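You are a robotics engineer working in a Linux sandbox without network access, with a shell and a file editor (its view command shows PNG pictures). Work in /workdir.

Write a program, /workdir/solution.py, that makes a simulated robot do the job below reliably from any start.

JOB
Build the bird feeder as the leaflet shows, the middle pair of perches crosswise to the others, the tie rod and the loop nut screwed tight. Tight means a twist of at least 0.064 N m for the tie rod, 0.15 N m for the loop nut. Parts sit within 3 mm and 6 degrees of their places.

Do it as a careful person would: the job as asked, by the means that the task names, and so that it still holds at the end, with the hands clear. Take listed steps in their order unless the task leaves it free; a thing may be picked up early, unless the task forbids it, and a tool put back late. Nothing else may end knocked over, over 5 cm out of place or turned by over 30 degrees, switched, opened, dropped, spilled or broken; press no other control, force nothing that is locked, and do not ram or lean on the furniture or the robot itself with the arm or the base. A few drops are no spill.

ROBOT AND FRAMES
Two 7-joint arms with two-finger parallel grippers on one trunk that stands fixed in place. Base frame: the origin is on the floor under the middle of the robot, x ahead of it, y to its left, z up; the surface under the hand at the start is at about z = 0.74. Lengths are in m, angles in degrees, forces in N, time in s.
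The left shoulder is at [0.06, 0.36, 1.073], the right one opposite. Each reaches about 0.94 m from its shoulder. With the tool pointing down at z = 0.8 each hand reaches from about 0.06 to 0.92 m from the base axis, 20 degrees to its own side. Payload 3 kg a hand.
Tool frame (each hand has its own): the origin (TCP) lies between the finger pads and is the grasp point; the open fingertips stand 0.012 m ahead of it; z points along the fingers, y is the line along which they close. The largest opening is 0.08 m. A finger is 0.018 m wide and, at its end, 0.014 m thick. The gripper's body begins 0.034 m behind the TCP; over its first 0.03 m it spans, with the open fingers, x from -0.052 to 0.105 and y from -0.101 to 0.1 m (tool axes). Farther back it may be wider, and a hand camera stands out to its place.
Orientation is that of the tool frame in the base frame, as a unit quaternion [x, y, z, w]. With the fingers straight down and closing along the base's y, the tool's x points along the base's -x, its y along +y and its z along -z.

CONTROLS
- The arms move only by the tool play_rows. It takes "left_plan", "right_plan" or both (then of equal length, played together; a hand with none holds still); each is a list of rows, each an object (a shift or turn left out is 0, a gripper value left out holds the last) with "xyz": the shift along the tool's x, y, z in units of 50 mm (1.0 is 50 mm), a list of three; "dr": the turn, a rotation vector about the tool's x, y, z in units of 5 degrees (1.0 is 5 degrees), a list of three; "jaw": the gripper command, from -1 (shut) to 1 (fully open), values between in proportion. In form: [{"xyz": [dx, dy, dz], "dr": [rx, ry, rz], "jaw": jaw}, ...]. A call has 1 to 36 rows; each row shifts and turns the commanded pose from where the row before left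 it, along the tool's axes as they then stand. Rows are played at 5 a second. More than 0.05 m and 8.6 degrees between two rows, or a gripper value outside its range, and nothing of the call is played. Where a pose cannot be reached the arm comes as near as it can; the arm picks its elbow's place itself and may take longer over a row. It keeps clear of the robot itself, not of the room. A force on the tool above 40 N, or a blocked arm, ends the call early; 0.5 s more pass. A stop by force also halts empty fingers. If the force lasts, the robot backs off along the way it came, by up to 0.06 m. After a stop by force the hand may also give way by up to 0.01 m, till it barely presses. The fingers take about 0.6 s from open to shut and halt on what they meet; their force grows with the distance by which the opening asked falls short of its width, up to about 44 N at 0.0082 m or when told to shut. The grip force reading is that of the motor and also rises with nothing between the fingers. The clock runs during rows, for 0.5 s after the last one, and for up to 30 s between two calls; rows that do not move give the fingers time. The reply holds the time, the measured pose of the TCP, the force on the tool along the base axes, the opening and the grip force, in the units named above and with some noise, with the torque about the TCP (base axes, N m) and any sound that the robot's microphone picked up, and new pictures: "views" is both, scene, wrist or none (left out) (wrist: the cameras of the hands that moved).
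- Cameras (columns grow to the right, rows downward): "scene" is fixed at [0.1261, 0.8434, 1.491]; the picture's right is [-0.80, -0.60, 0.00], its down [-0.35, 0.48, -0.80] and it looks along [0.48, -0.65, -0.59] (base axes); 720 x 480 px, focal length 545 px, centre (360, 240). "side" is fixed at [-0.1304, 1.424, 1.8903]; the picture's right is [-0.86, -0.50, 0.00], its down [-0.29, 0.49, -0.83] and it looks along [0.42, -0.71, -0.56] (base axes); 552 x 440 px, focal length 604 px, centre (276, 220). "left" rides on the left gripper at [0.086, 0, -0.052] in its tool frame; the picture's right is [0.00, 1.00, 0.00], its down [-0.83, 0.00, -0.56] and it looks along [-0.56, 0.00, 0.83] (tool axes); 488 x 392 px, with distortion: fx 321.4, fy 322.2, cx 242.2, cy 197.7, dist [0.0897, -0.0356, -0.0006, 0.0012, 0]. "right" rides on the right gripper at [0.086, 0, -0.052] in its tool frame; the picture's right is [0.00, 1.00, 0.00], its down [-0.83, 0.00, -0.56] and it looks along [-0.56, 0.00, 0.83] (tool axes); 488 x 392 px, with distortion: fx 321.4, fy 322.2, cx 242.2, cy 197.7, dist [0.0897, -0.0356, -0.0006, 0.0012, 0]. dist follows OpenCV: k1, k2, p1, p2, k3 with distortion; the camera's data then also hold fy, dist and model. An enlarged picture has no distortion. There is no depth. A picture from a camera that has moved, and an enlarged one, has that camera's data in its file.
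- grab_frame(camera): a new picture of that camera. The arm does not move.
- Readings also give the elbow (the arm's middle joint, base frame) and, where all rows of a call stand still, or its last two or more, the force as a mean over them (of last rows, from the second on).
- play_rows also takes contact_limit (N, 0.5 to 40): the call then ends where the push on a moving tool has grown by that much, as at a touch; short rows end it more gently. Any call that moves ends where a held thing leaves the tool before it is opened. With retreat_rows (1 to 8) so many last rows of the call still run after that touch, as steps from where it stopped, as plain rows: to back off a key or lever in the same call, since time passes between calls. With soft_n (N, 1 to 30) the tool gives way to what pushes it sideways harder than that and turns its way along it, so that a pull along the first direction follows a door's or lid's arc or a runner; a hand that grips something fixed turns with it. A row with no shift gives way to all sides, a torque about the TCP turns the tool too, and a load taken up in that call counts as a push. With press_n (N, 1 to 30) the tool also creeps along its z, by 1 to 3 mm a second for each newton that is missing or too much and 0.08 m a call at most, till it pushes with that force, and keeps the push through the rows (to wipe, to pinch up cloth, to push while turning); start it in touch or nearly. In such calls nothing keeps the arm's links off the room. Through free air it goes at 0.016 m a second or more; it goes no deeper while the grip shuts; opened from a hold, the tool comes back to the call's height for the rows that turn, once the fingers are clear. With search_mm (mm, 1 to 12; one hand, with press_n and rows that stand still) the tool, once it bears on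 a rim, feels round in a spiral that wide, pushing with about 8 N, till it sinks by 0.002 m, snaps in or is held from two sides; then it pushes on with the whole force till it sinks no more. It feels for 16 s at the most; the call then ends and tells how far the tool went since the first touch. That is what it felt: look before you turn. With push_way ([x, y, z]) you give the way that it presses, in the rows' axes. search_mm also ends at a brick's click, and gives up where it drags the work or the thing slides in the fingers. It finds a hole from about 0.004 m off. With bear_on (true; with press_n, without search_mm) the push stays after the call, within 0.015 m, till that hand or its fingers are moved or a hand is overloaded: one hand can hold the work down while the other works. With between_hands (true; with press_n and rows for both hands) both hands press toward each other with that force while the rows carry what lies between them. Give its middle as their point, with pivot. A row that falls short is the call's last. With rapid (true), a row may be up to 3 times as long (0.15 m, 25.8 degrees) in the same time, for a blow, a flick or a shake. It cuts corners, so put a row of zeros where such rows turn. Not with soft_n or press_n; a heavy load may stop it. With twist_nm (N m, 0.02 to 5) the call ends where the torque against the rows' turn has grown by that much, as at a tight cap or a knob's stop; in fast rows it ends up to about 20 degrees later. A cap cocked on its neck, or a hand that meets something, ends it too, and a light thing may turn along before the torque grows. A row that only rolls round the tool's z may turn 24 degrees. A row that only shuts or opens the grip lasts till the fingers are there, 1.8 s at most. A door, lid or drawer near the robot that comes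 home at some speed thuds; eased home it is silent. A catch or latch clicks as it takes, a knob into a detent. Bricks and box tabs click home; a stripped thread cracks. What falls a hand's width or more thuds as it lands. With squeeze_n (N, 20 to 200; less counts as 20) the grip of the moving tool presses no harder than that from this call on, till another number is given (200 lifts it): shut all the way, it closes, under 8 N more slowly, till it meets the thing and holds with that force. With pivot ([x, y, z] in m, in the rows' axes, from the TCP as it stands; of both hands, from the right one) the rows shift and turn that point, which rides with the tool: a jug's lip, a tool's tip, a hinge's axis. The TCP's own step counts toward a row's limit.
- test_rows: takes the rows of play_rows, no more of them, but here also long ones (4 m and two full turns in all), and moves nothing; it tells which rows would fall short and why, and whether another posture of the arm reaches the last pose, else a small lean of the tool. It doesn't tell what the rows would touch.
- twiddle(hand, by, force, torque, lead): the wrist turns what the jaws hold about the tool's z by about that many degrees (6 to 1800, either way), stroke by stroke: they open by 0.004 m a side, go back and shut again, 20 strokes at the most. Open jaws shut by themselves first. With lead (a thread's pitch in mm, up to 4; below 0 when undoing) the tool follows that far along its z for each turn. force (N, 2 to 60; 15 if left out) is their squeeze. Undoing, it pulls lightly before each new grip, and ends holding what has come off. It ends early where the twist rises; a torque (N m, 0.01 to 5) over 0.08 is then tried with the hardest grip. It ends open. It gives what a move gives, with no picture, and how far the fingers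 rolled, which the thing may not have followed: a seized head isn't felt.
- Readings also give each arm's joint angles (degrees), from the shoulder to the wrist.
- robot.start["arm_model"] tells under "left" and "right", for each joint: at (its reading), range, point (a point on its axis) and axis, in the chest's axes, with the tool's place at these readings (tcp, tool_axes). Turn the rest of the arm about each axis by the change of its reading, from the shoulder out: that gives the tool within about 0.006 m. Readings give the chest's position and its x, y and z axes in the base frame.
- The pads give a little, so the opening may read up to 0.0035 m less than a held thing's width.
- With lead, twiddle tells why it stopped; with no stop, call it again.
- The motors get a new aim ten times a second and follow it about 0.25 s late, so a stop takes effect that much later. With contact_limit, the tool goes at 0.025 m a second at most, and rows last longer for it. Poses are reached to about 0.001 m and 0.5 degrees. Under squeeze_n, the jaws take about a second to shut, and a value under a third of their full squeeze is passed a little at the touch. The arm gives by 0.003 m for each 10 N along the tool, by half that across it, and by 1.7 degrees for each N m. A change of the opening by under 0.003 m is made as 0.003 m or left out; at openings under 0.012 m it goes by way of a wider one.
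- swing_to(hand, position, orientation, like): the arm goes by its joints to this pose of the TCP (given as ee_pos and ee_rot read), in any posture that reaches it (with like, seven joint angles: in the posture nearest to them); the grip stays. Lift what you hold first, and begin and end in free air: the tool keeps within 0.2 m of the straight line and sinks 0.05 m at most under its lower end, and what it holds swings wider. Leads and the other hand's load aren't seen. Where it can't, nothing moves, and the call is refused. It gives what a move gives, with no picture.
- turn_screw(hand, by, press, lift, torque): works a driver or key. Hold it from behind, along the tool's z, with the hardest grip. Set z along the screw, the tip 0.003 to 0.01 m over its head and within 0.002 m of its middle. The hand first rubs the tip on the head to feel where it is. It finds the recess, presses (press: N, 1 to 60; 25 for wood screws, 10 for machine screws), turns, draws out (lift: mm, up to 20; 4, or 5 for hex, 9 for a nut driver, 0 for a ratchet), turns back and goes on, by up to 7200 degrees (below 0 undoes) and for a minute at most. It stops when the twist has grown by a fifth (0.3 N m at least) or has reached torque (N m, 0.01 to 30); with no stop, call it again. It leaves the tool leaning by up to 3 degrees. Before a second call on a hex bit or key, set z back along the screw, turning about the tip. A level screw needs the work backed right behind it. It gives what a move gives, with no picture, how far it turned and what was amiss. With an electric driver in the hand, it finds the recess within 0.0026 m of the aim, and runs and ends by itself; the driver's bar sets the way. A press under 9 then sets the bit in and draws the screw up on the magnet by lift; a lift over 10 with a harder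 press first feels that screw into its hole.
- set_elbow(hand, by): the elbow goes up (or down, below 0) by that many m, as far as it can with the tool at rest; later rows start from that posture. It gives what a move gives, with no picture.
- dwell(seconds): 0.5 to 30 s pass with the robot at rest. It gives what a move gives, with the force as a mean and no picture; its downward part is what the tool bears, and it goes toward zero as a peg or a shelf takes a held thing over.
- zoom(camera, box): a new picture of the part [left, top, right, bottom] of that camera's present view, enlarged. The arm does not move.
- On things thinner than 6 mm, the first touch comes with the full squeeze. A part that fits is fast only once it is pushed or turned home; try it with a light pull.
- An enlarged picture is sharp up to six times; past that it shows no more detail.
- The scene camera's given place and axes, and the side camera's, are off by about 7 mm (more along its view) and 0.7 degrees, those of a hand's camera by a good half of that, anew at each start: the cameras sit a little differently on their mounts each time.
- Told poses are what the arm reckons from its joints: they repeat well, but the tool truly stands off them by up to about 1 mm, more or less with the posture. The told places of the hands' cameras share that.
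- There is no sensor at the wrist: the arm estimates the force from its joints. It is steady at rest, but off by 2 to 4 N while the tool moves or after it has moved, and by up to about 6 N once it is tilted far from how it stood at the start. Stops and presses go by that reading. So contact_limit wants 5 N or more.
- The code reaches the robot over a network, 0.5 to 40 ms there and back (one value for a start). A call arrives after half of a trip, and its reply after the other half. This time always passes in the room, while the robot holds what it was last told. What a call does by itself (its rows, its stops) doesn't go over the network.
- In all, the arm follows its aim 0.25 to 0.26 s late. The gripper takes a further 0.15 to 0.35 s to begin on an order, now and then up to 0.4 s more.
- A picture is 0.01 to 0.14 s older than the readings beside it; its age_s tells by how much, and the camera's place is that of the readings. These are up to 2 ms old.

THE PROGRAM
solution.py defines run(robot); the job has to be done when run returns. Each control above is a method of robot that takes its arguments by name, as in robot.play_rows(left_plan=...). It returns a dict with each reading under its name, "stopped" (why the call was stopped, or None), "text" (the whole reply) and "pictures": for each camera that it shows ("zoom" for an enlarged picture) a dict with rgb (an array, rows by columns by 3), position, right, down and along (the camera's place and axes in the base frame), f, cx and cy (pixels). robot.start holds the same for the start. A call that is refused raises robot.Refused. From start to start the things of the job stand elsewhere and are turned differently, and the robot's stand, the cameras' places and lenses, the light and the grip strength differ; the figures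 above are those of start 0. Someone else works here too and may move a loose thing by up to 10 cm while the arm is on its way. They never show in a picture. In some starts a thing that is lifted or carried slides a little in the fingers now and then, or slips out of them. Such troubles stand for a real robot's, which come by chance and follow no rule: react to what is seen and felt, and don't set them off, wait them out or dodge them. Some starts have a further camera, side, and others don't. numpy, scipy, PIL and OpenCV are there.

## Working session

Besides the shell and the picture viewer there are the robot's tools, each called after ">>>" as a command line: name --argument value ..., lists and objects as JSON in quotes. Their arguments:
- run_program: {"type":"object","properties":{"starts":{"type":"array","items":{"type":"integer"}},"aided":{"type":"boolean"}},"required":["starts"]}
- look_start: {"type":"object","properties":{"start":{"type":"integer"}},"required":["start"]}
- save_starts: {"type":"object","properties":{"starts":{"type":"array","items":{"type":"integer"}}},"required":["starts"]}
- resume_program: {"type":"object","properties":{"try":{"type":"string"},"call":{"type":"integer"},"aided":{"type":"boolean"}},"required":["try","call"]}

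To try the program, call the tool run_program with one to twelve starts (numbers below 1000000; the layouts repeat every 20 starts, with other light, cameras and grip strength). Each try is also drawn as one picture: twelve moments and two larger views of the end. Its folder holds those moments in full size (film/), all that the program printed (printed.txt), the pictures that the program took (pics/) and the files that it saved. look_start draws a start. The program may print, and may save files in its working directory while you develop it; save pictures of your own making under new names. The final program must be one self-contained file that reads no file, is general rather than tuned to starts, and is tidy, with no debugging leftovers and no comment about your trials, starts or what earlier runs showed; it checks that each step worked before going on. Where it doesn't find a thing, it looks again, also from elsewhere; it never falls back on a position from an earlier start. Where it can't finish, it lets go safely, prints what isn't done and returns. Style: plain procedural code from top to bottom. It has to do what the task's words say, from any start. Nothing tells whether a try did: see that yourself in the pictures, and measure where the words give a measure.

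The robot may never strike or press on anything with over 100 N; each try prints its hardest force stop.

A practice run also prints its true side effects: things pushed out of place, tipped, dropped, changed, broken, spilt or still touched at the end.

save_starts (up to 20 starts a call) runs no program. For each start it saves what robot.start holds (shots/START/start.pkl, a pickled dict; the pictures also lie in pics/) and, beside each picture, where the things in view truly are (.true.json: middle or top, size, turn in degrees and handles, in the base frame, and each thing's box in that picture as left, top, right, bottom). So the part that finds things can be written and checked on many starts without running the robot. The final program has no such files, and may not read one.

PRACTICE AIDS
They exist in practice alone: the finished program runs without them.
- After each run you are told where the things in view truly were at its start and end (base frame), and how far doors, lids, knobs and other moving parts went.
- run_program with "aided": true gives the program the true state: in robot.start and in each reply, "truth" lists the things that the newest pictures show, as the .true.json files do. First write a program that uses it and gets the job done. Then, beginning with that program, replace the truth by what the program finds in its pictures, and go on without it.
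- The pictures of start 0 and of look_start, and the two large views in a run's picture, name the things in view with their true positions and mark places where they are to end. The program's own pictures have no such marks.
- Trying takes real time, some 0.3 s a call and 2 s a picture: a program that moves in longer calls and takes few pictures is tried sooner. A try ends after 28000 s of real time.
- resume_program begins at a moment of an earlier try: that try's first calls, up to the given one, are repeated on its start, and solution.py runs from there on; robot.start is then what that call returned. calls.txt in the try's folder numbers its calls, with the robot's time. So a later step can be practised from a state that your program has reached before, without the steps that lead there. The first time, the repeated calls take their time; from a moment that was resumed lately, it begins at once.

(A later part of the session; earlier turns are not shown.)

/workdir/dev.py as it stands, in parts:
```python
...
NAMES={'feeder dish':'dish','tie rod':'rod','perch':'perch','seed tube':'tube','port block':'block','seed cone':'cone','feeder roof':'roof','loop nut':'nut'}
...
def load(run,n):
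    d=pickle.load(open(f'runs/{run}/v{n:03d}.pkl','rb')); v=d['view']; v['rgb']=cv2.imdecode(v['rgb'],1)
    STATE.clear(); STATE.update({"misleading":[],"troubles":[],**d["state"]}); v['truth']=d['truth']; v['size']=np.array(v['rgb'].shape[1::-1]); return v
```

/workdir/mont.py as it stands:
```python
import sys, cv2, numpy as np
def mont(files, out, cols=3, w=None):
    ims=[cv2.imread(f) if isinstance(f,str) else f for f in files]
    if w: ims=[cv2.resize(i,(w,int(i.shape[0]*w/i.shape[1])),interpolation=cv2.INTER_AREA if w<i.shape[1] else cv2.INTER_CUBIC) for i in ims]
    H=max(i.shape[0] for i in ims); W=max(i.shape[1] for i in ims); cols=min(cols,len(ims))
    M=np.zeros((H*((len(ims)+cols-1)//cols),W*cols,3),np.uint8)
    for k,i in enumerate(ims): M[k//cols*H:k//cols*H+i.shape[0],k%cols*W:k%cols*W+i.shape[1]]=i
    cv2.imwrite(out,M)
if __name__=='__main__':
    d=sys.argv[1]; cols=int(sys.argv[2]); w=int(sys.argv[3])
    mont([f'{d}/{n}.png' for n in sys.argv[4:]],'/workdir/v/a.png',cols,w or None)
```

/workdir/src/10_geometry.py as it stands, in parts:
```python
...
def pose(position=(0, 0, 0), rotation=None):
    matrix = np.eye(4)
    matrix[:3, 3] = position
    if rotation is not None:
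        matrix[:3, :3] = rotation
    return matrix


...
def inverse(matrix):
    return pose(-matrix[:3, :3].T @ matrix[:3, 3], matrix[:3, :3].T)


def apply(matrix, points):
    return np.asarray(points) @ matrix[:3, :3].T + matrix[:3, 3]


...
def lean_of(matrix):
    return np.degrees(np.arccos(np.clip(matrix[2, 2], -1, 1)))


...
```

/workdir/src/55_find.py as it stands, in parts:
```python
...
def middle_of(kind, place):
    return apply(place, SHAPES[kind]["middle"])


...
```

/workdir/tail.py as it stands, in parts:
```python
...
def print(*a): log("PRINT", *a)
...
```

```bash
cd /workdir && cat src/55_find.py && cat tail.py
```

```text
# ---------------------------------------------------------------- finding things by their colour and outline

def trend(brightness, tint):
    """The usual tint at each brightness, as a curve."""
    terms = np.vander(brightness / 100, 3, increasing=True)
    factors = np.array([np.median(tint), 0, 0])
    for _ in range(6):
        weighted = terms.T / (1 + ((tint - terms @ factors) / 4) ** 2)
        factors = np.linalg.solve(weighted @ terms + np.diag([0, 0.002, 0.002]) * weighted[0].sum(), weighted @ tint)
    levels = np.linspace(*np.percentile(brightness, [1, 99]), 12)
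    return levels, np.vander(levels / 100, 3, increasing=True) @ factors


def colour_masks(view):
    """The pixels that are greener, more golden, more orange, paler or much darker than the table's wood."""
    if "masks" not in view:
        red, green, blue = cv2.GaussianBlur(view["rgb"].astype(np.float32), (0, 0), 0.7).transpose(2, 0, 1)
        tints, richness = (red - green, green - blue), (green - blue) / (green + 20)
        wood = (tints[0] > 3) & (tints[0] < 1.6 * tints[1]) & (richness > 0.12) & (richness < 0.6)
        key = ("wood", view["hand"])
        if key not in STATE or wood.mean() > 0.45:
            wood &= np.abs(richness / np.percentile(richness[wood], 60) - 1) < 0.35
            STATE[key] = [trend(green[wood][::7], tint[wood][::7]) for tint in tints], np.median(green[wood])
        curves, level = STATE[key]
        redness, yellowness = ((tint - np.interp(green, *curve)) / level for tint, curve in zip(tints, curves))
        greenish = (redness < -0.1) & (red < 0.87 * green)
        view["masks"] = {"green": greenish, "gold": (yellowness > 0.15) & (yellowness > redness) & ~greenish,
                         "orange": (redness > 0.15) & (redness > yellowness),
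                         "pale": (yellowness < -0.09) & ~greenish & (green > 0.55 * level),
                         "dark": (green < 0.35 * level) & ~greenish}
    return view["masks"]


def paint(view, triangles, size=None, origin=0):
    """The pixels that the triangles cover, in the whole picture or in a window of it."""
    canvas = np.zeros(view["rgb"].shape[:2] if size is None else size[::-1], np.uint8)
    pixels, depth = project(view, triangles)
    side, other = pixels[:, 1] - pixels[:, 0], pixels[:, 2] - pixels[:, 0]
    facing = (side[:, 0] * other[:, 1] < side[:, 1] * other[:, 0]) & (depth.min(1) > 0.005)
    for corners in np.clip((pixels[facing] - origin) * 16, -2e5, 2e5).astype(np.int32):
        cv2.fillConvexPoly(canvas, corners, 1, cv2.LINE_8, 4)
    return canvas


def grow(mask, pixels):
    return cv2.dilate(mask.astype(np.uint8), cv2.getStructuringElement(cv2.MORPH_ELLIPSE, (2 * pixels + 1,) * 2))


def middle_of(kind, place):
    return apply(place, SHAPES[kind]["middle"])


def triangles_of(things):
    return np.concatenate([NOTHING] + [apply(t["pose"], SHAPES[t["kind"]]["triangles"]) for t in things])


def covered(view, things):
    """The pixels taken by the fingers and by these things."""
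    return (grow(paint(view, view["screens"]), 9) | grow(paint(view, triangles_of(things)), 3)) > 0


def read_mask(view, mask, points):
    """The mask's values where points show, and whether they show."""
    pixels = project(view, points)[0]
    shown = inside(view, pixels)
    pixels = np.where(shown[..., None], pixels + 0.5, 0).astype(int)
    return mask[pixels[..., 1], pixels[..., 0]] & shown, shown


def share_in_view(view, kind, place, unknown):
    return read_mask(view, ~unknown, apply(place, SHAPES[kind]["cloud"][::3]))[0].mean()


def match_outline(view, kind, place, unknown, reach):
    """Slides a part's outline over its colour by up to reach pixels; gives the best overlap (0 to 1) and pose."""
    masks = colour_masks(view)
    pixels = project(view, apply(place, SHAPES[kind]["corners"]))[0]
    rim = int(np.clip(np.ptp(pixels, axis=0).max() / 14, 2, 8))
    origin = np.floor(np.maximum(pixels.min(0), -300)).astype(int) - rim
    size = np.ceil(np.minimum(pixels.max(0), 800)).astype(int) + rim + 1 - origin
    if size.min() < 3:
        return 0.0, place
    body = paint(view, apply(place, SHAPES[kind]["triangles"]), size, origin)
    around = grow(body, rim) - grow(body, 1)
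    known = ~(unknown | masks["dark"]) if COLOURS[kind] == "green" else ~unknown
    window = np.float32([[1, 0, reach - origin[0]], [0, 1, reach - origin[1]]])
    seen, known = (cv2.warpAffine(image.view(np.uint8), window, tuple(map(int, size + 2 * reach)))
                   for image in (masks[COLOURS[kind]] & known, known))
    within, shown, beside = (cv2.matchTemplate(image, template, cv2.TM_CCORR)
                             for image, template in ((seen, body), (known, body), (seen, around)))
    score = within / (shown + 0.25 * (int(body.sum()) - shown) + 1.5 * beside + 1)
    row, column = np.unravel_index(score.argmax(), score.shape)
    middle = middle_of(kind, place)
    moved = point_at(view, project(view, middle)[0] + (column - reach, row - reach), middle[2])
    return float(score.max()), shift(*(moved - middle)) @ place


def over_rack(points, margin):
    """Which points lie over the rack's base, widened by a margin."""
    middles = [apply(inverse(rack["pose"]), points)[..., :2] - (0.113, 0.01) for rack in things_of("rack")]
    return np.any([np.all(np.abs(middle) < np.add((0.135, 0.03), margin), -1) for middle in middles], 0)


def rests_at(kind, point):
    """The ways in which a part can lie near a point: on the table, in the dish, on the rack or against it."""
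    if any(np.linalg.norm(dish["pose"][:2, 3] - point[:2]) < 0.07 for dish in things_of("dish") if dish.get("built")):
        return [shift(z=5.2 * MM) @ rest for rest in RESTS[kind]] + ASKEW.get(kind, [])
    if over_rack(point, 0.035):
        return RESTS[kind] + [shift(z=22 * MM) @ rest for rest in RESTS[kind]] + ASKEW.get(kind, [])
    return RESTS[kind]


def is_possible(kind, place):
    """Whether a part at a pose lies on the table and not inside the rack."""
    cloud = apply(place, SHAPES[kind]["cloud"])
    return over_table(place[:3, 3]) and np.mean(over_rack(cloud, -0.002) & (cloud[:, 2] < TABLE + 0.019)) < 0.25


def propose(view, kind, pixel, unknown, reach):
    """Likely poses of a part that shows near a pixel, as (overlap, pose): two for each way in which it can lie."""
    proposals = []
    for rest in rests_at(kind, point_at(view, pixel, TABLE + 0.015)):
        span = 360 // min(len(SYMMETRIES[kind]), 4) if abs(rest[2, 2]) > 0.999 else 360
        matches = []
        for yaw in range(0, 1 if kind == "cone" and span < 360 else span, 4 if kind == "rod" else 12):
            place = turn("z", yaw) @ rest
            middle = middle_of(kind, place)
            matches.append(match_outline(view, kind, shift(*(point_at(view, pixel, middle[2]) - middle)) @ place,
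                                         unknown, reach))
        peaks = [match for k, match in enumerate(matches)
                 if match[0] >= max(matches[k - 1][0], matches[(k + 1) % len(matches)][0])]
        proposals += [match_outline(view, kind, place, unknown, reach // 2 + 1)
                      for _, place in sorted(peaks, key=lambda match: -match[0])[:2]]
    return proposals


def in_rack(kind, point):
    """The pose of a perch in the rack's hole nearest to a point, if there is one near."""
    places = [rack["pose"] @ shift((48 + 36 * k) * MM, 0, 22 * MM) @ turn("z", 90) @ turn("y", 2)
              for rack in things_of("rack") for k in range(6) if kind == "perch"]
    return [place for place in places if np.linalg.norm(middle_of(kind, place) - point) < 0.02]


def over_table(point):
    return 0.17 < point[0] < STATE["wall"] and abs(point[1]) < 0.8


def fit_on_table(view, kind, guess):
    return fit_edges([view], SHAPES[kind], guess, (0.006, 0.006, 0.001, 0.5, 0.5, 8), 0.004)


def explain_patch(view, colour, pixel, extent, unknown):
    """The part that best explains a coloured patch that is extent pixels long, with its score."""
    length = extent * project(view, point_at(view, pixel, TABLE))[1] / view["f"]
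    proposals = []
    for kind in NUMBERS:
        if COLOURS[kind] == colour and 0.8 < length / SHAPES[kind]["radius"] < 8:
            proposals += [(*match, kind) for match in propose(view, kind, pixel, unknown, int(0.4 * extent) + 2)]
            for place in in_rack(kind, point_at(view, pixel, TABLE + 0.027)):
                overlap, place = match_outline(view, kind, place, unknown, 6)
                proposals.append((overlap + 0.2, place, kind))
    proposals = sorted((proposal for proposal in proposals if proposal[0] > 0.45 and is_possible(*proposal[:0:-1])),
                       key=lambda proposal: -proposal[0])
    best = {"score": 0.0}
    for overlap, place, kind in proposals[:6]:
        if share_in_view(view, kind, place, unknown) > 0.6:
            place, share = fit_on_table(view, kind, place)
            score = share * (overlap + match_outline(view, kind, place, unknown, 1)[0]) / 2
            if score > best["score"]:
                best = {"kind": kind, "pose": place, "score": score,
                        "rivals": [rival for _, rival, name in proposals if name == kind][:10]}
    return best


def screening(colour):
    """The things that a part of a colour can't be seen against."""
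    return [t for t in STATE["things"] if t["kind"] != "rack" and (t["kind"] != "dish" or colour in ("green", "pale"))]


def update_things(view, colours=("green", "orange", "gold", "pale")):
    """Drops the loose parts that a wide view doesn't show where they were, and adds those it shows anew."""
    masks = colour_masks(view)
    for thing in loose_things():
        kind, depth = thing["kind"], project(view, thing["pose"][:3, 3])[1]
        unknown = covered(view, [t for t in screening(COLOURS[kind]) if t is not thing])
        if share_in_view(view, kind, thing["pose"], unknown) > 0.6:
            overlap, place = match_outline(view, kind, thing["pose"], unknown, int(0.008 * view["f"] / depth))
            place, share = fit_on_table(view, kind, place if overlap > 0.5 else thing["pose"])
            if share * overlap < 0.25 and (share < 0.5 or overlap < 0.15):
                forget(thing)
            elif share * overlap > 0.8 * thing["score"]:
                thing.update(pose=place, score=share * overlap)
    for colour in colours:
        tried = np.zeros_like(masks[colour])
        for _ in range(16):
            unknown = covered(view, screening(colour))
            free = cv2.morphologyEx((masks[colour] & ~unknown & ~tried).view(np.uint8), cv2.MORPH_OPEN, np.ones((2, 2)))
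            _, labels, stats, centres = cv2.connectedComponentsWithStats(free)
            spots = [point_at(view, centre, TABLE) for centre in np.nan_to_num(centres)]
            areas = [stats[k, 4] * (project(view, spot)[1] / view["f"]) ** 2 * (k > 0 and over_table(spot))
                     for k, spot in enumerate(spots)]
            patch = int(np.argmax(areas))
            if areas[patch] < 0.0002:
                break
            best = explain_patch(view, colour, centres[patch], stats[patch, 2:4].max(), unknown)
            if best["score"] > 0.33:
                STATE["things"].append(best)
            else:
                tried |= labels == patch


def find_leaflet(views):
    """Finds the leaflet as a pale board with wood beyond its lower edge and its sides; the wall is just behind."""
    yaws, spots = range(-32, 33, 4), [(x, y, TABLE) for x in np.arange(0.5, 1.0, 0.012) for y in np.arange(-0.7, 0.7, 0.02)]
    places = np.tile(np.array([turn("z", yaw) for yaw in yaws]), (len(spots), 1, 1))
    places[:, :3, 3] = np.repeat(spots, len(yaws), axis=0)
    probes = [((0, y, 0.017), (-0.008, y, -0.006)) for y in (-0.18, -0.06, 0.06, 0.18)]
    probes += [((0, 0.195 * side, z), (0, 0.23 * side, z)) for side in (1, -1) for z in (0.025, 0.06)]
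    total, count = np.zeros((2, len(probes), len(places)))
    for view in views:
        pale, free = colour_masks(view)["pale"], ~covered(view, [])
        for k, probe in enumerate(probes):
            on, off = (places[:, :3, :3] @ point + places[:, :3, 3] for point in apply(LEANING, probe))
            shown = read_mask(view, free, on)[0] & read_mask(view, free, off)[0]
            total[k] += shown & read_mask(view, pale, on)[0] & ~read_mask(view, pale, off)[0]
            count[k] += shown
    score = np.mean(total / (count + 0.5), axis=0)
    if score.max() > 0.42:
        place = fit_edges(views, SHAPES["leaflet"], places[score.argmax()], (0.01, 0.01, 0.003, 0.1, 1, 3), 0.012)[0]
        STATE["things"].append({"kind": "leaflet", "pose": place, "fixed": True, "score": score.max()})
        STATE["wall"] = place[0, 3] + 0.25


def row_of_holes(view):
    """The best row of six dark or golden spots, spaced as the rack's holes are: its score and its middle's pose."""
    masks, green = colour_masks(view), view["rgb"][..., 1]
    spots = (masks["gold"] | (green < 0.62 * cv2.medianBlur(green, 15))) & ~covered(view, [])
    pitch = 0.002
    points = np.stack(np.meshgrid(np.arange(0.15, 1.0, pitch), np.arange(-0.8, 0.8, pitch), [TABLE + 0.025],
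                                  indexing="ij"), -1)[:, :, 0]
    spot = read_mask(view, spots, points)[0].astype(np.float32)
    bare = read_mask(view, ~(spots | masks["pale"] | masks["green"] | masks["dark"]), points)[0].astype(np.float32)
    spot, bare = cv2.blur(grow(spot, 1).astype(np.float32), (3, 3)), cv2.blur(bare, (3, 3))
    best = (-1.0, None)
    for yaw in range(0, 180, 2):
        way = turn("z", yaw)[:2, 0] * 0.018 / pitch
        score = sum(np.roll(spot if k % 2 else 0.5 * bare, tuple(np.round(-k * way).astype(int)), (0, 1))
                    for k in range(-6, 7)) / 9.5
        if score.max() > best[0]:
            best = (score.max(), shift(*points.reshape(-1, 3)[score.argmax(), :2], TABLE) @ turn("z", yaw))
    return best


def find_rack(views):
    """Finds the rack by its holes and tells its ends apart by its edges; the tie rod stands in one of them."""
    rows = sorted(((*row_of_holes(view), view) for view in views), key=lambda row: -row[0])
    fits = []
    for _, middle, view in rows[:3]:
        for yaw in (*range(-12, 13, 3), *range(168, 193, 3)):
            place = middle @ turn("z", yaw) @ shift(-0.138)
            for search in (0.045, 0.004):
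                place, share = fit_edges([view], SHAPES["rack"], place, (search, search, 0.001, 0.2, 0.2, 3), search)
            fits.append((place, share * share_in_view(view, "rack", place, covered(view, [])) ** 0.5))
    place, share = max(fits, key=lambda fit: fit[1])
    if share > 0.42:
        STATE["things"].append({"kind": "rack", "pose": place, "fixed": True, "score": share})
        STATE["things"].append({"kind": "rod", "pose": place @ shift(z=0.004), "standing": True, "score": share})


def things_of(kind):
    return [thing for thing in STATE["things"] if thing["kind"] == kind]


def loose_things():
    return [thing for thing in STATE["things"] if not any(map(thing.get, ("fixed", "standing", "built", "hand")))]


def built_things():
    return [thing for thing in STATE["things"] if thing.get("built")]


def forget(thing):
    STATE["things"] = [other for other in STATE["things"] if other is not thing]




# ================================================================ development aids (not in the final program)
import pickle as _pickle, time as _time, traceback as _tb, zlib as _zlib, base64 as _b64
np.set_printoptions(precision=4, suppress=True, linewidth=200)
_D = {"n": 0, "calls": 0, "t0": _time.time(), "c0": _time.process_time(), "truth": [], "view": None, "fits": []}
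_NAMES = {'feeder dish': 'dish', 'tie rod': 'rod', 'perch': 'perch', 'seed tube': 'tube', 'port block': 'block', 'seed cone': 'cone', 'feeder roof': 'roof', 'loop nut': 'nut'}
def log(*a):
    with open("log.txt", "a") as f: _print(f"[{STATE['now']['time_s']:.0f}s c{_D['calls']} v{_D['n']}]", *a, file=f)
_print = print
def print(*a): log("PRINT", *a)
class _Robot:
    def __init__(self, r): self.r = r; self.start = r.start; self.Refused = r.Refused
    def __getattr__(self, name):
        def call(**kw):
            _D["calls"] += 1
            reply = getattr(self.r, name)(**kw)
            if reply.get("truth"): _D["truth"] = reply["truth"]["things"] if isinstance(reply["truth"], dict) else reply["truth"]
            text = [l for l in reply["text"].split("\n") if l and not l.startswith(("left_", "right_", "chest", "time_s"))]
            if name != "zoom" and (reply.get("stopped") or any(w in reply["text"] for w in ("reach", "short", "thud", "crack", "click", "sound", "heard", "strokes"))): log("  !", name, (reply.get("stopped") or "")[:90], " ".join(t for t in text if "joints allow" not in t and t != reply.get("stopped"))[:160])
            return reply
        return call
def _small(v): return {k: (cv2.imencode(".jpg", x, [cv2.IMWRITE_JPEG_QUALITY, 97])[1] if k == "rgb" else x) for k, x in v.items() if k not in ("slopes", "masks")}
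def _state(): return {k: ([{a: b for a, b in t.items() if a != "views"} for t in v] if k == "things" else {a: b for a, b in v.items() if a != "pictures"} if k == "now" else v) for k, v in STATE.items() if k != "misleading"}
_photo = photograph
def photograph(robot, hand, points=None):
    v = _photo(robot, hand, points); _D["n"] += 1; v["id"] = _D["n"]
    _pickle.dump({"view": _small(v), "state": _state(), "truth": _D["truth"]}, open(f"v{_D['n']:03d}.pkl", "wb")); return v
def err(thing):
    m = middle_of(thing["kind"], thing["pose"]); c = [t for t in _D["truth"] if _NAMES.get(t["name"]) == thing["kind"]]
    if not c: return "no truth"
    t = min(c, key=lambda t: np.linalg.norm(m - t["centre"]))
    return f"err {np.round((m - t['centre']) * 1000, 1)} lean {lean_of(thing['pose']):.1f}/{t['tilt']} yaw {heading(thing['pose']):.1f}/{t['yaw']}"
def show_things():
    for t in STATE["things"]: log("   ", t["kind"], middle_of(t["kind"], t["pose"]).round(3), f"lean {lean_of(t['pose']):.0f} yaw {heading(t['pose']):.0f} s {t.get('score', 0):.2f}")
def checkpoint(name):
    _pickle.dump((_state(), _D["calls"], _D["n"]), open(f"cp_{name}.pkl", "wb")); log("checkpoint", name, f"cpu {_time.process_time() - _D['c0']:.0f} real {_time.time() - _D['t0']:.0f}")
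def restore(robot, text):
    s, _D["calls"], _D["n"] = _pickle.loads(_zlib.decompress(_b64.b64decode(text))); STATE.clear(); STATE.update({"misleading": [], "troubles": [], "astray": False, **s}); note(robot.start)
_measure = measure
def measure(views, things, frame, spread, search):
    m, share = _measure(views, things, frame, spread, search); c = m @ frame
    if _tb.extract_stack()[-2].name == "fit_feeder": return m, share
    log("    fit", "+".join(t["kind"] for t in things[:2]), [v.get("id") for v in views], f"{share:.2f}", ((c[:3, 3] - frame[:3, 3]) @ frame[:3, :3] * 1000).round(1), np.degrees(rotation_vector(frame[:3, :3].T @ c[:3, :3])).round(1)); return m, share
def _wrap(name, after):
    f = globals()[name]
    def g(*a, **k):
        r = f(*a, **k); after(r, *a); return r
    globals()[name] = g
_wrap("sharpen", lambda r, robot, h, t: log("  sharpen", h, t["kind"], err(t)))
_wrap("grasp", lambda r, robot, h, t, g: t["kind"] in THREADS and t["pose"][2, 3] and False or log("  grasp", h, t["kind"], gap(h)))
_wrap("measure_hold", lambda r, v, t: log("  hold", err(t)))
_wrap("sight_seat", lambda r, robot, t, st, seat: log("  support", err(last_built(st["support"]))))
_wrap("sight_rod_top", lambda r, robot, t: log("  rod top", r, "axis", last_built("dish")["pose"][:2, 3]))
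_wrap("descend", lambda r, robot, t, p, hs: log("  descend", r, ((t["pose"][:3, 3] - p[:3, 3]) * 1000).round(1), STATE["now"][t["hand"] + "_ft_force"]))
_wrap("is_seated", lambda r, v, t, st: log("  seated", r, err(t)))
_wrap("look_closely", lambda r, robot, t: log("  looked", t["kind"], [(x["kind"], round(x["score"], 2), err(x)) for x in STATE["things"] if x.get("views")]))
_wrap("turn_feeder", lambda r, robot, d: log("  turned", d, err(last_built("dish"))))
_wrap("put_down", lambda r, robot, h, *p: log("  put down", h))
_carry = carry_out
def carry_out(robot, step):
    n = len(built_things()) - 1
    checkpoint(f"s{n}"); log("STEP", n, step["kind"]); _carry(robot, step)
_recover = recover
def recover(robot, step):
    _D["rec"] = _D.get("rec", 0) + 1; checkpoint(f"h{_D['rec']}"); return _recover(robot, step)
def steps(robot, first, last, hitch=False):
    try:
        if hitch: recover(robot, LEAFLET[first])
        for n in range(first, last): carry_out(robot, LEAFLET[n])
        checkpoint(f"s{last}")
    except Exception: print(_tb.format_exc()); checkpoint("fail")
_run = run
def run(robot):
    try: _run(_Robot(robot)); checkpoint("end")
    except Exception: print(_tb.format_exc()); checkpoint("fail")
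_wrap("has_caught", lambda r, robot, t, st: log("  caught", r))
_wrap("stroke", lambda r, robot, h, d, p: log("  stroke", round(d), r, tool_pose(h)[:3, 3], STATE["now"][h + "_ft_force"], STATE["now"][h + "_wrist_torque"][2]))
_wrap("sight_feeder", lambda r, robot, h, d: log("  feeder", err(last_built("dish"))))
_wrap("locate_feeder", lambda r, robot: log("  located", err(last_built("dish"))))
_wrap("part_at_place", lambda r, v, st: log("  at place", r and (round(r["score"], 2), err(r))))
_wrap("hand_over", lambda r, robot, g, gs: log("  handed over from", g))
```

```bash
cd /workdir && cat mk.py vw.py lg.sh dev.py build.sh; ls runs | tail -30
```

```text
import sys,pickle,zlib,base64,subprocess
run,cp,dev=sys.argv[1:4]; raw=open(f'runs/{run}/cp_{cp}.pkl','rb').read()
open('v/cp.py','w').write('CP = "%s"\n'%base64.b64encode(zlib.compress(raw,9)).decode())
subprocess.run(['./build.sh','tail.py','v/cp.py',dev]); print('resume',run,'call',pickle.loads(raw)[1])
# vw.py run:n[:raw] ... -> v/a.png with model overlays
from dev import *
ims=[]
for a in sys.argv[1:]:
    p=a.split(':'); v=load(p[0],int(p[1]))
    th=[t for t in STATE['things'] if t['kind'] not in('leaflet',)]
    s=690/v['rgb'].shape[1]
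    im=cv2.resize(v['rgb'][:,:,::-1].copy(),None,fx=s,fy=s,interpolation=cv2.INTER_CUBIC)
    if len(p)<3:
        for t in th:
            try: pts,_=edge_samples(v,SHAPES[t['kind']],t['pose'],triangles_of(o for o in th if o is not t),count=200)
            except Exception: continue
            for u in project(v,apply(t['pose'],pts))[0]: cv2.circle(im,tuple(np.round(((u+0.5)*s-0.5)*16).astype(int).tolist()),14,(255,0,255),-1,cv2.LINE_AA,4)
    cv2.putText(im,a,(5,18),0,0.55,(255,255,255),2); ims.append(im)
if len(ims)%2 and len(ims)>1: ims.append(ims[0]*0)
cv2.imwrite('v/a.png',np.vstack([np.hstack(ims[i:i+2]) for i in range(0,len(ims),2)]))
#!/bin/bash
# lg.sh RUN [from-pattern] : compact log
f=/workdir/runs/$1/log.txt
awk -v p="${2:-.}" '$0~p{on=1} on' $f | grep -v -E '^\s+(~|\^|File|r = f|fit\(|return )|^    [a-z_]+.*\(|^$|    fit ' | sed -e 's/the force on the tool changed by as much as was asked.*/TOUCH/' -e 's/play_rows stopped in //' | cut -c1-${3:-170}
import pickle, glob, sys, os, time, json
for f in sorted(glob.glob('/workdir/src/*.py')): exec(compile(open(f).read(),f,'exec'))
from mont import mont
np.set_printoptions(precision=4,suppress=True,linewidth=160)
def loadraw(p): return pickle.load(open(p+'.pkl','rb'))
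def rawview(p):
    c=loadraw(p); A=np.array([c['right'],c['down'],c['along']]).T; U,_,V=np.linalg.svd(A)
    return dict(rgb=c['rgb'],f=c['f'],centre=np.array([c['cx'],c['cy']])-0.5,pose=pose(c['position'],U@V),raw=c)
def draw(view,items,scale=2,screens=NOTHING):
    im=cv2.resize(view['rgb'][:,:,::-1].copy(),None,fx=scale,fy=scale,interpolation=cv2.INTER_CUBIC)
    for shape,place in items:
        pts,_=edge_samples(view,shape,place,screens,count=400)
        for u in project(view,apply(place,pts))[0]: cv2.circle(im,tuple(np.round(((u+0.5)*scale-0.5)*16).astype(int).tolist()),14,(255,0,255),-1,cv2.LINE_AA,4)
    return im
def sview(p):
    c=loadraw(p); v=rawview(p); r=c['read']
    if 'dist' in c:
        K=np.array([[c['f'],0,c['cx']-.5],[0,c['fy'],c['cy']-.5],[0,0,1]]); K2=K.copy(); K2[0,0]=K2[1,1]=v['f']=c['f']*1.05
        v['rgb']=cv2.undistort(c['rgb'],K,np.array(c['dist'],float),None,K2)
    T={h:pose(r[h+'_ee_pos'],Rotation.from_quat(r[h+'_ee_rot']).as_matrix()) for h in HANDS}
    h=min(HANDS,key=lambda h:np.linalg.norm((T[h]@CAMERA)[:3,3]-v['pose'][:3,3])); v['hand']=h; v['wide']=v['f']<450; v['tool']=T[h]
    v['screens']=apply(T[h],box_triangles(hand_boxes(r[h+'_finger_gap'])[:4])); return v
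def truth(n):
    T={}
    for f in glob.glob(f'shots/{n}/pics/*.true.json'):
        for t in json.load(open(f))['things']: T[t['name'],tuple(t['centre'])]=t
    return list(T.values())
NAMES={'feeder dish':'dish','tie rod':'rod','perch':'perch','seed tube':'tube','port block':'block','seed cone':'cone','feeder roof':'roof','loop nut':'nut'}
def true_thing(t):
    k=NAMES[t['name']]; R=turn('z',t['yaw'])@(turn('x',180) if t['tilt']>150 else turn('y',t['tilt']) if k=='perch' else np.eye(4))
    return dict(kind=k,pose=shift(*t['centre'])@R@shift(*-SHAPES[k]['middle']),score=1.0)
def true_world(n):
    STATE.clear(); STATE['floor']=TABLE+.0015; st=pickle.load(open(f'shots/{n}/start.pkl','rb')); set_up_arms(st)
    STATE['things']=[true_thing(t) for t in truth(n)]; rod=things_of('rod')[0]; rod['standing']=True
    yaw=[heading(p['pose']) for p in things_of('perch') if lean_of(p['pose'])<3]; yaw=np.degrees(np.angle(np.sum(np.exp(1j*np.radians(yaw)))))-90
    STATE['things'].append(dict(kind='rack',fixed=True,pose=shift(*rod['pose'][:2,3],TABLE)@turn('z',yaw)))
    x=max(max(t['pose'][0,3] for t in STATE['things'] if t['pose'][1,3]>0.05)+0.06,rod['pose'][0,3]+0.08)
    STATE['things'].append(dict(kind='leaflet',fixed=True,pose=shift(x,0.3,TABLE))); STATE['wall']=x+0.25
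    return st
def load(run,n):
    d=pickle.load(open(f'runs/{run}/v{n:03d}.pkl','rb')); v=d['view']; v['rgb']=cv2.imdecode(v['rgb'],1)
    STATE.clear(); STATE.update({"misleading":[],"troubles":[],**d["state"]}); v['truth']=d['truth']; v['size']=np.array(v['rgb'].shape[1::-1]); return v
#!/bin/bash
# build.sh [dev files...]: src/*.py (+ dev files) -> solution.py
cd /workdir; cat src/*.py "$@" > solution.py; python3 -m py_compile solution.py && wc -l solution.py
014_start11
014_start15
014_start18
014_start19
014_start2
014_start6
014_start8
014_start9
015_start0
015_start10
015_start2
015_start6
015_start8
016_start0
016_start2
016_start8
017_start0
018_start1
018_start2
018_start8
018_start9
019_start8
020_start1
020_start2
020_start8
020_start9
021_start1
021_start10
021_start3
021_start8
```

```bash
cd /workdir && python3 vw.py 021_start10:73 021_start10:74 021_start10:75 021_start10:77 021_start10:90 021_start10:92 && ./lg.sh 021_start1 'STEP 3' 160 | head -40
```

```text
[347s c191 v39] STEP 3 perch
[355s c195 v40]   looked perch [('perch', 0.76, 'err [ 1.3 -0.2 -1.2] lean 2.0/2 yaw -156.1/-156.0'), ('perch', 0.83, 'err [ 0.7 -0.3 -0.8] lean 2.0/2 yaw -155.
[362s c198 v41]   sharpen right perch err [-0.3 -0.7  0.8] lean 2.6/2 yaw -156.1/-156.0
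[369s c203 v41]   grasp right perch 0.013
[372s c205 v42]   hold err [-1.7 -1.3  2.6] lean 2.2/2 yaw -156.0/-156.0
[375s c208 v43]   hold err [ 0.7 -2.4  2.2] lean 4.1/4 yaw -85.3/-85.0
[375s c208 v43]   support err [ 0.2 -1.3  0.1] lean 0.0/0 yaw 94.6/-85.0
[376s c210 v44]   hold err [ 0.6 -4.2  5.2] lean 0.1/12 yaw -84.6/-84.0
[376s c210 v44]   support err [-0.  -1.5  0.3] lean 0.0/1 yaw 94.9/-85.0
[381s c217 v44]   ! row 4 (right hand): TOUCH
[383s c218 v44]   ! row 3 (right hand): TOUCH
[384s c218 v44]   descend False [ 0.9 -0.7  9.6] [0.8, 0.9, -0.7]
[384s c218 v44] PRINT Fitting the perch: the perch doesn't go into its seat.
[384s c218 v44] checkpoint h1 cpu 50 real 418
[396s c224 v46]   located err [-0.3  0.2  0. ] lean 0.0/0 yaw 4.8/95.0
[396s c225 v47]   hold err [-0.7  0.1  5.7] lean 53.8/37 yaw 0.6/1.0
[403s c228 v47]   ! row 3 (right hand): TOUCH
[404s c229 v47]   ! row 1 (right hand): TOUCH
[405s c229 v47] PRINT Fitting the perch: the perch has met something on its way down.
[405s c229 v47] checkpoint h2 cpu 52 real 444
[417s c235 v49]   located err [0.1 0.3 0. ] lean 0.0/0 yaw 4.5/95.0
[417s c236 v50]   hold err [1.9 0.4 8.4] lean 57.8/29 yaw 1.6/1.0
[425s c240 v51]   hold err [ 1.1 -8.4  4.6] lean 1.0/29 yaw -86.1/-86.0
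[425s c240 v51]   support err [ 0.2 -1.   0.1] lean 0.0/0 yaw 95.0/-85.0
[426s c242 v52]   hold err [  1.5 -11.    4.5] lean 5.5/38 yaw -85.1/-87.0
[426s c242 v52]   support err [ 0.  -1.1 -0.2] lean 0.0/0 yaw 94.9/-85.0
[427s c244 v53]   hold err [  2.1 -13.6   4.5] lean 1.5/45 yaw -84.1/-87.0
[427s c244 v53]   support err [-1.  -4.4  1.8] lean 0.0/0 yaw 95.2/-85.0
[433s c251 v53]   ! row 5 (right hand): TOUCH
[434s c252 v53]   ! row 5 (right hand): TOUCH
[436s c253 v53]   ! row 3 (right hand): TOUCH
[437s c253 v53]   descend False [0.6 1.7 3.5] [2.2, 0.7, 0.3]
[437s c253 v53] PRINT Fitting the perch: the perch doesn't go into its seat.
[437s c253 v53] checkpoint h3 cpu 54 real 487
[450s c259 v55]   located err [ 0.1 -0.4  0. ] lean 0.0/0 yaw 5.6/94.0
[450s c260 v56]   hold err [ 8.7  0.4 13.6] lean 53.4/8 yaw 1.1/0.0
[458s c264 v57]   hold err [  2.  -19.7   1.9] lean 0.6/50 yaw -84.7/-87.0
[458s c264 v57]   support err [ 1.  -3.  -0.6] lean 0.0/6 yaw 94.7/-86.0
[459s c266 v58]   hold err [  2.6 -19.4   1.3] lean 0.2/50 yaw -85.3/-88.0
[459s c266 v58]   support err [ 0.9 -1.4 -0. ] lean 0.0/7 yaw 95.3/-85.0
```

View /workdir/v/a.png

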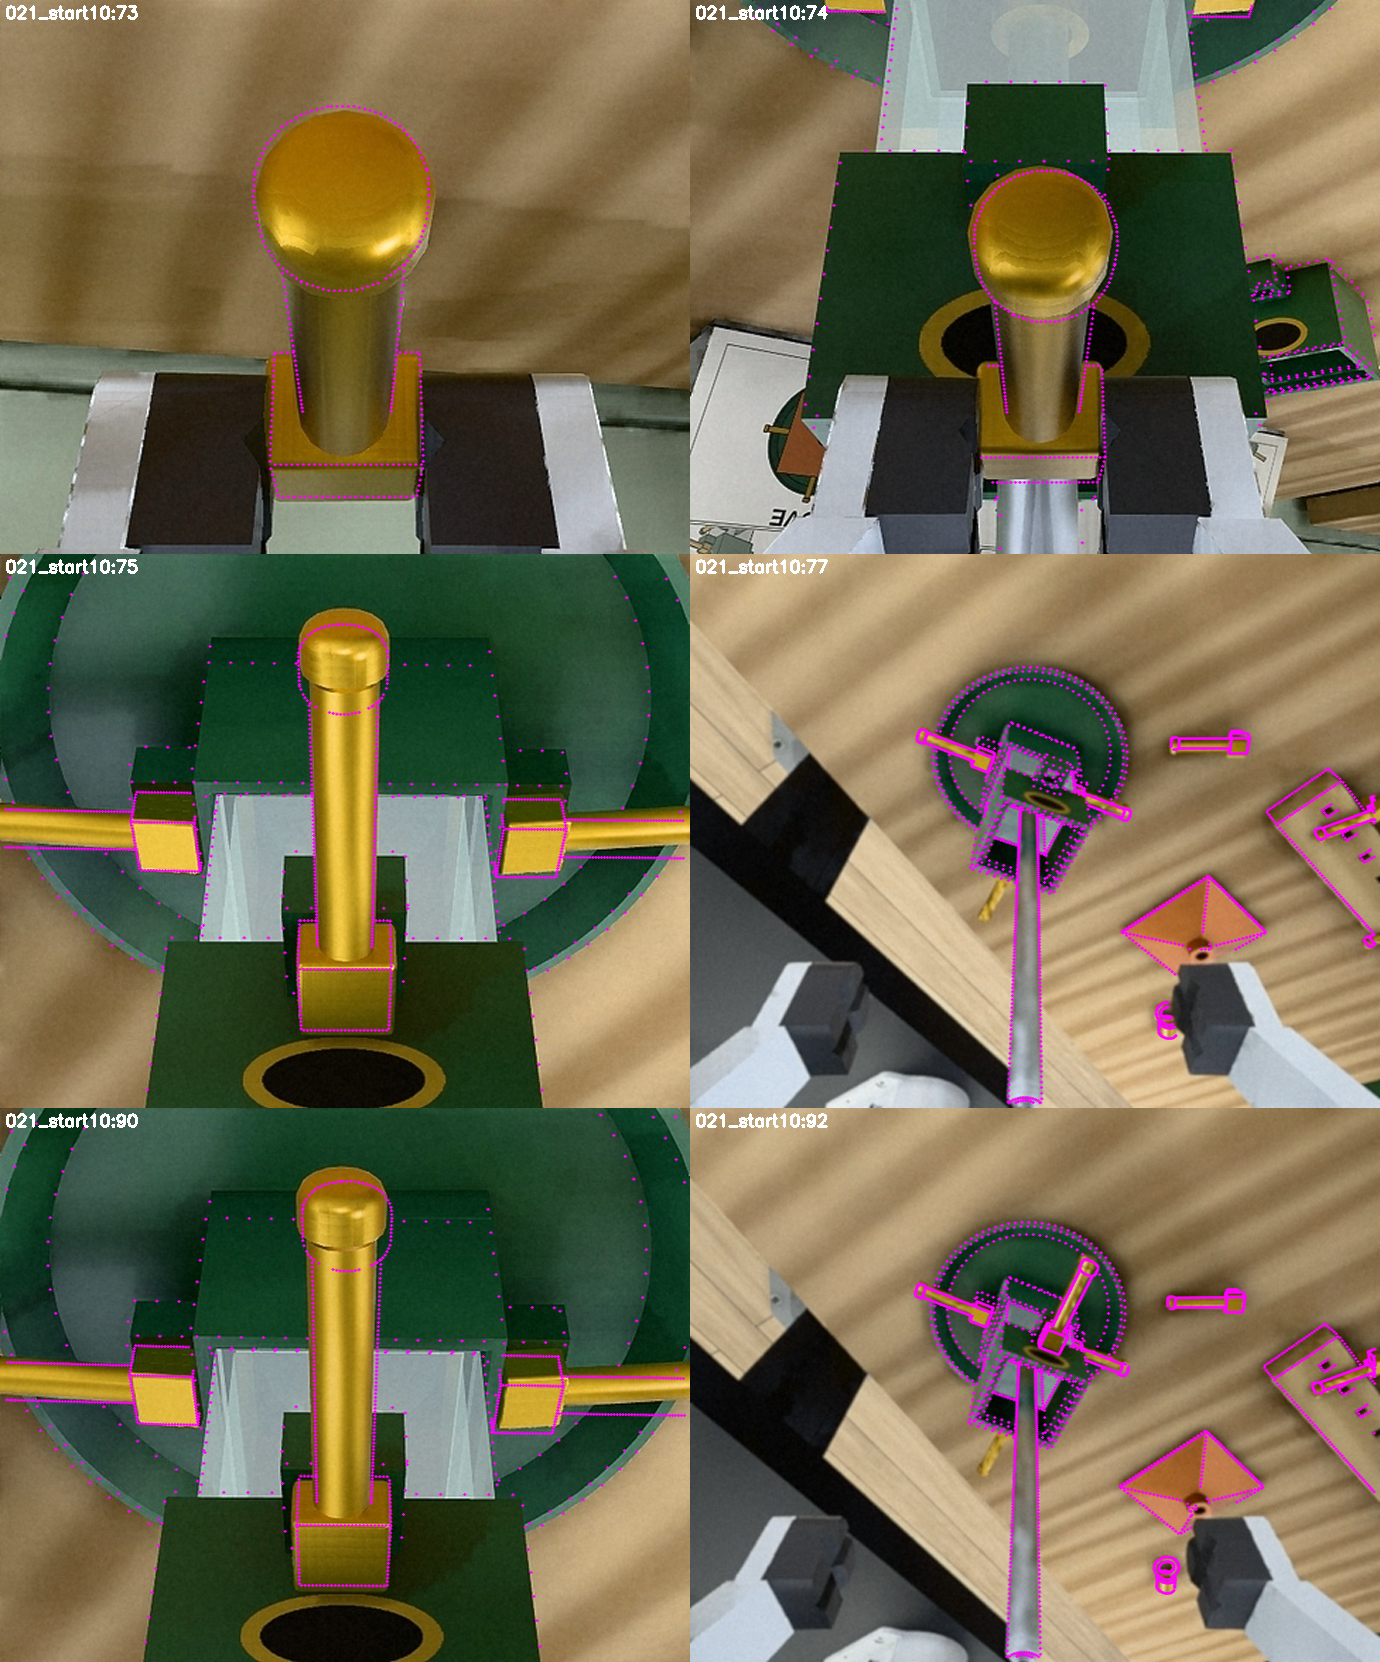

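```bash
cd /workdir
cat > t17.py <<'EOF'
# true vs estimated hold of held parts
from dev import *
kind=sys.argv[1]
for run in sys.argv[2:]:
    for f in sorted(glob.glob(f'runs/{run}/v*.pkl')):
        n=int(f[-7:-4]); d=pickle.load(open(f,'rb')); st=d['state']
        for t in st['things']:
            if t.get('hand') and t['kind']==kind:
                h=t['hand']; now=st['now']; T=pose(now[h+'_ee_pos'],Rotation.from_quat(now[h+'_ee_rot']).as_matrix())
                c=[x for x in d['truth'] if NAMES.get(x['name'])==kind]
                if not c: continue
                m=middle_of(kind,t['pose']); x=min(c,key=lambda x:np.linalg.norm(m-x['centre']))
                g=inverse(t['grip']['pose'])
                print(run,n,h,'tooltilt %.0f'%(180-lean_of(T)),'true-nominal',((apply(inverse(T),x['centre'])-middle_of(kind,g))*1000).round(1),'est-nominal',((middle_of(kind,t['hold'])-middle_of(kind,g))*1000).round(1),'tilt true',x['tilt'],'nominal %.1f est %.1f'%(lean_of(T@g),lean_of(t['pose'])),'gap',now[h+'_finger_gap'])
EOF
python3 t17.py perch 021_start1 021_start3 021_start8 021_start10 020_start1 020_start2 020_start8 020_start9 | cut -c1-200 | awk '{k=$1} c[k]++<13'
```

```text
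021_start1 42 right tooltilt 60 true-nominal [-0.9 -0.3  0.6] est-nominal [0. 0. 0.] tilt true 2 nominal 2.1 est 2.1 gap 0.013
021_start1 43 right tooltilt 62 true-nominal [ 0.  -0.4  0.9] est-nominal [ 0.3  0.2 -2.5] tilt true 4 nominal 3.9 est 0.1 gap 0.013
021_start1 44 right tooltilt 58 true-nominal [-2.2  0.3  4.4] est-nominal [ 0.8  0.2 -2.4] tilt true 12 nominal 0.2 est 0.4 gap 0.013
021_start1 45 right tooltilt 0 true-nominal [-2.9 -0.1  7.8] est-nominal [ 0.   0.6 -1.9] tilt true 37 nominal 57.9 est 58.1 gap 0.013
021_start1 46 right tooltilt 0 true-nominal [-2.9  0.   6.8] est-nominal [ 0.   0.6 -1.9] tilt true 37 nominal 57.9 est 58.1 gap 0.013
021_start1 47 right tooltilt 0 true-nominal [-2.9  0.   6.8] est-nominal [ 0.   0.6 -1.9] tilt true 37 nominal 57.9 est 58.1 gap 0.013
021_start1 48 right tooltilt 0 true-nominal [-3.9  0.1 10.7] est-nominal [-2.2  0.1  1.2] tilt true 29 nominal 58.0 est 53.9 gap 0.0128
021_start1 49 right tooltilt 0 true-nominal [-3.9  0.  10.7] est-nominal [-2.2  0.1  1.2] tilt true 29 nominal 58.0 est 53.9 gap 0.0128
021_start1 50 right tooltilt 0 true-nominal [-3.9  0.  10.7] est-nominal [-2.2  0.1  1.2] tilt true 29 nominal 58.0 est 53.9 gap 0.0128
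021_start1 51 right tooltilt 58 true-nominal [-3.3  0.2 10.5] est-nominal [-5.9  0.5  2.3] tilt true 29 nominal 0.8 est 0.3 gap 0.0128
021_start1 52 right tooltilt 59 true-nominal [-3.1 -0.2 13.6] est-nominal [-3.9  0.8  0.9] tilt true 38 nominal 1.5 est 0.5 gap 0.0128
021_start1 53 right tooltilt 54 true-nominal [-1.7  0.  16.8] est-nominal [-4.8  0.4  1.8] tilt true 45 nominal 4.5 est 0.6 gap 0.0128
021_start1 54 right tooltilt 0 true-nominal [-1.9 -0.  16.9] est-nominal [-6.2  1.   3.1] tilt true 8 nominal 57.9 est 55.1 gap 0.0128
021_start3 52 right tooltilt 22 true-nominal [-0.9  0.3  0.2] est-nominal [0. 0. 0.] tilt true 2 nominal 1.2 est 1.2 gap 0.0131
021_start3 53 right tooltilt 21 true-nominal [-0.9  0.6 -0.5] est-nominal [ 0.2  0.2 -0.6] tilt true 1 nominal 0.1 est 0.4 gap 0.0131
021_start3 54 right tooltilt 0 true-nominal [-0.2  0.4  0.1] est-nominal [ 0.2  0.7 -1.3] tilt true 20 nominal 20.9 est 20.8 gap 0.0131
021_start3 55 right tooltilt 0 true-nominal [-0.7 -0.1  0.1] est-nominal [ 0.2  0.7 -1.3] tilt true 20 nominal 20.9 est 20.8 gap 0.0131
021_start3 56 right tooltilt 0 true-nominal [-0.7 -0.1  0.1] est-nominal [ 0.2  0.7 -1.3] tilt true 20 nominal 20.9 est 20.8 gap 0.0131
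021_start3 57 right tooltilt 21 true-nominal [-0.4  0.2 -0.3] est-nominal [ 0.1  0.1 -0.5] tilt true 0 nominal 0.2 est 0.2 gap 0.013
021_start3 61 left tooltilt 61 true-nominal [-0.4  0.8 -0.2] est-nominal [0. 0. 0.] tilt true 2 nominal 2.9 est 2.9 gap 0.013
021_start3 62 left tooltilt 0 true-nominal [-0.   0.6  0.2] est-nominal [ 1.4  0.  -0.7] tilt true 59 nominal 58.0 est 56.3 gap 0.013
021_start3 63 left tooltilt 0 true-nominal [-0.6  0.1  0. ] est-nominal [ 1.4  0.  -0.7] tilt true 59 nominal 57.9 est 56.2 gap 0.013
021_start3 64 left tooltilt 0 true-nominal [-0.6  0.1  0. ] est-nominal [ 1.4  0.  -0.7] tilt true 59 nominal 57.9 est 56.2 gap 0.013
021_start3 65 left tooltilt 59 true-nominal [-0.1  0.5 -0.1] est-nominal [-0.8  0.2  1.2] tilt true 0 nominal 0.8 est 0.1 gap 0.013
021_start3 66 left tooltilt 58 true-nominal [-0.7  0.1  0.4] est-nominal [ 0.2  0.1 -1. ] tilt true 1 nominal 0.4 est 0.2 gap 0.013
021_start3 67 left tooltilt 0 true-nominal [-1.5  0.3  1.9] est-nominal [ 1.8  0.2 -1.2] tilt true 55 nominal 58.1 est 56.9 gap 0.013
021_start8 41 left tooltilt 59 true-nominal [-1.1  0.7 -0.5] est-nominal [0. 0. 0.] tilt true 4 nominal 5.3 est 5.3 gap 0.0131
021_start8 42 left tooltilt 0 true-nominal [-1.7 -0.   1.1] est-nominal [ 1.4 -0.1 -2.4] tilt true 53 nominal 58.1 est 59.1 gap 0.0131
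021_start8 43 left tooltilt 0 true-nominal [-1.6  0.1  1.1] est-nominal [ 1.4 -0.1 -2.4] tilt true 53 nominal 58.1 est 59.1 gap 0.0131
021_start8 44 left tooltilt 0 true-nominal [-1.6  0.1  1.1] est-nominal [ 1.4 -0.1 -2.4] tilt true 53 nominal 58.1 est 59.1 gap 0.0131
021_start8 45 left tooltilt 53 true-nominal [-1.1 -0.   2.1] est-nominal [-0.9  0.6  0.8] tilt true 0 nominal 4.6 est 0.2 gap 0.0131
021_start8 46 left tooltilt 60 true-nominal [-1.3  0.4  1.6] est-nominal [ 0.8  0.3 -2. ] tilt true 7 nominal 2.5 est 0.4 gap 0.0131
021_start8 47 left tooltilt 60 true-nominal [-1.4  0.7  1.9] est-nominal [ 0.8  0.3 -2.2] tilt true 7 nominal 2.1 est 0.1 gap 0.0131
021_start8 48 left tooltilt 0 true-nominal [-2.3  0.   4.5] est-nominal [-0.1  0.2 -1.3] tilt true 44 nominal 58.0 est 58.8 gap 0.0131
021_start8 49 left tooltilt 0 true-nominal [-2.3 -0.2  4.4] est-nominal [-0.1  0.2 -1.3] tilt true 44 nominal 58.0 est 58.8 gap 0.0131
021_start8 50 left tooltilt 0 true-nominal [-2.3 -0.2  4.4] est-nominal [-0.1  0.2 -1.3] tilt true 44 nominal 58.0 est 58.8 gap 0.0131
021_start8 51 left tooltilt 55 true-nominal [-1.8  0.3  4. ] est-nominal [-2.4 -0.2  0.4] tilt true 11 nominal 3.2 est 0.3 gap 0.0131
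021_start8 52 left tooltilt 60 true-nominal [-2.1  0.1  4.4] est-nominal [-0.5  0.2 -1.5] tilt true 16 nominal 2.2 est 0.0 gap 0.0131
021_start8 53 left tooltilt 59 true-nominal [-2.   0.4  4.7] est-nominal [ 0.7  0.1 -1.4] tilt true 14 nominal 0.8 est 0.2 gap 0.0131
021_start10 46 right tooltilt 6 true-nominal [ 0.2 -0.7  1.6] est-nominal [0. 0. 0.] tilt true 15 nominal 15.0 est 15.0 gap 0.0132
021_start10 47 right tooltilt 21 true-nominal [-0.7 -0.8  0.9] est-nominal [ 0.3 -0.5 -0.2] tilt true 1 nominal 0.1 est 0.3 gap 0.0132
021_start10 53 right tooltilt 23 true-nominal [-0.4  0.6  0. ] est-nominal [0. 0. 0.] tilt true 2 nominal 1.6 est 1.6 gap 0.0132
021_start10 54 right tooltilt 21 true-nominal [0.6 0.4 0.3] est-nominal [ 0.1  0.3 -0.8] tilt true 0 nominal 0.2 est 0.3 gap 0.0132
021_start10 73 right tooltilt 23 true-nominal [ 0.1 -0.1 -0.1] est-nominal [0. 0. 0.] tilt true 2 nominal 1.7 est 1.7 gap 0.0132
021_start10 74 right tooltilt 21 true-nominal [-0.2 -0.   0.4] est-nominal [ 0.3 -0.1 -0.8] tilt true 0 nominal 0.5 est 0.2 gap 0.0132
021_start10 79 left tooltilt 64 true-nominal [ 0.7 -0.1 -0.5] est-nominal [0. 0. 0.] tilt true 7 nominal 8.6 est 8.6 gap 0.0132
021_start10 80 left tooltilt 59 true-nominal [ 0.8  0.2 -0.1] est-nominal [-1.7  0.2  1.1] tilt true 2 nominal 1.1 est 0.1 gap 0.0132
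021_start10 81 left tooltilt 58 true-nominal [ 0.9  0.1 -0.8] est-nominal [ 1.2  0.8 -0.7] tilt true 1 nominal 0.4 est 0.1 gap 0.0132
021_start10 85 right tooltilt 2 true-nominal [ 0.2 -0.4 -0.4] est-nominal [0. 0. 0.] tilt true 2 nominal 1.9 est 1.9 gap 0.0066
021_start10 88 right tooltilt 34 true-nominal [-0.   0.6  0.2] est-nominal [0. 0. 0.] tilt true 13 nominal 13.1 est 13.1 gap 0.0132
021_start10 89 right tooltilt 21 true-nominal [0.2 0.  0.2] est-nominal [-0.2 -0.1 -1. ] tilt true 0 nominal 0.5 est 0.2 gap 0.0132
021_start10 94 left tooltilt 65 true-nominal [ 1.7  0.8 -1.2] est-nominal [0. 0. 0.] tilt true 9 nominal 12.0 est 12.0 gap 0.0132
020_start1 43 right tooltilt 23 true-nominal [-0.   0.4  1.2] est-nominal [0. 0. 0.] tilt true 2 nominal 1.6 est 1.6 gap 0.013
020_start1 44 right tooltilt 23 true-nominal [-0.2  0.1 -0. ] est-nominal [ 2.9 -0.  -0.6] tilt true 2 nominal 1.5 est 0.1 gap 0.013
020_start2 43 right tooltilt 60 true-nominal [ 1.3 -0.1 -1. ] est-nominal [0. 0. 0.] tilt true 2 nominal 2.3 est 2.3 gap 0.013
020_start2 44 right tooltilt 57 true-nominal [ 0.8 -0.1 -1.7] est-nominal [-1.5 -0.3  0.2] tilt true 2 nominal 1.4 est 0.1 gap 0.013
020_start2 45 right tooltilt 57 true-nominal [ 0.4 -0.4 -1.8] est-nominal [ 0.2  0.  -1.5] tilt true 1 nominal 0.6 est 0.1 gap 0.013
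020_start2 46 right tooltilt 58 true-nominal [ 1.  -0.  -2.1] est-nominal [ 0.1 -0.1 -1.8] tilt true 1 nominal 0.2 est 0.3 gap 0.013
```

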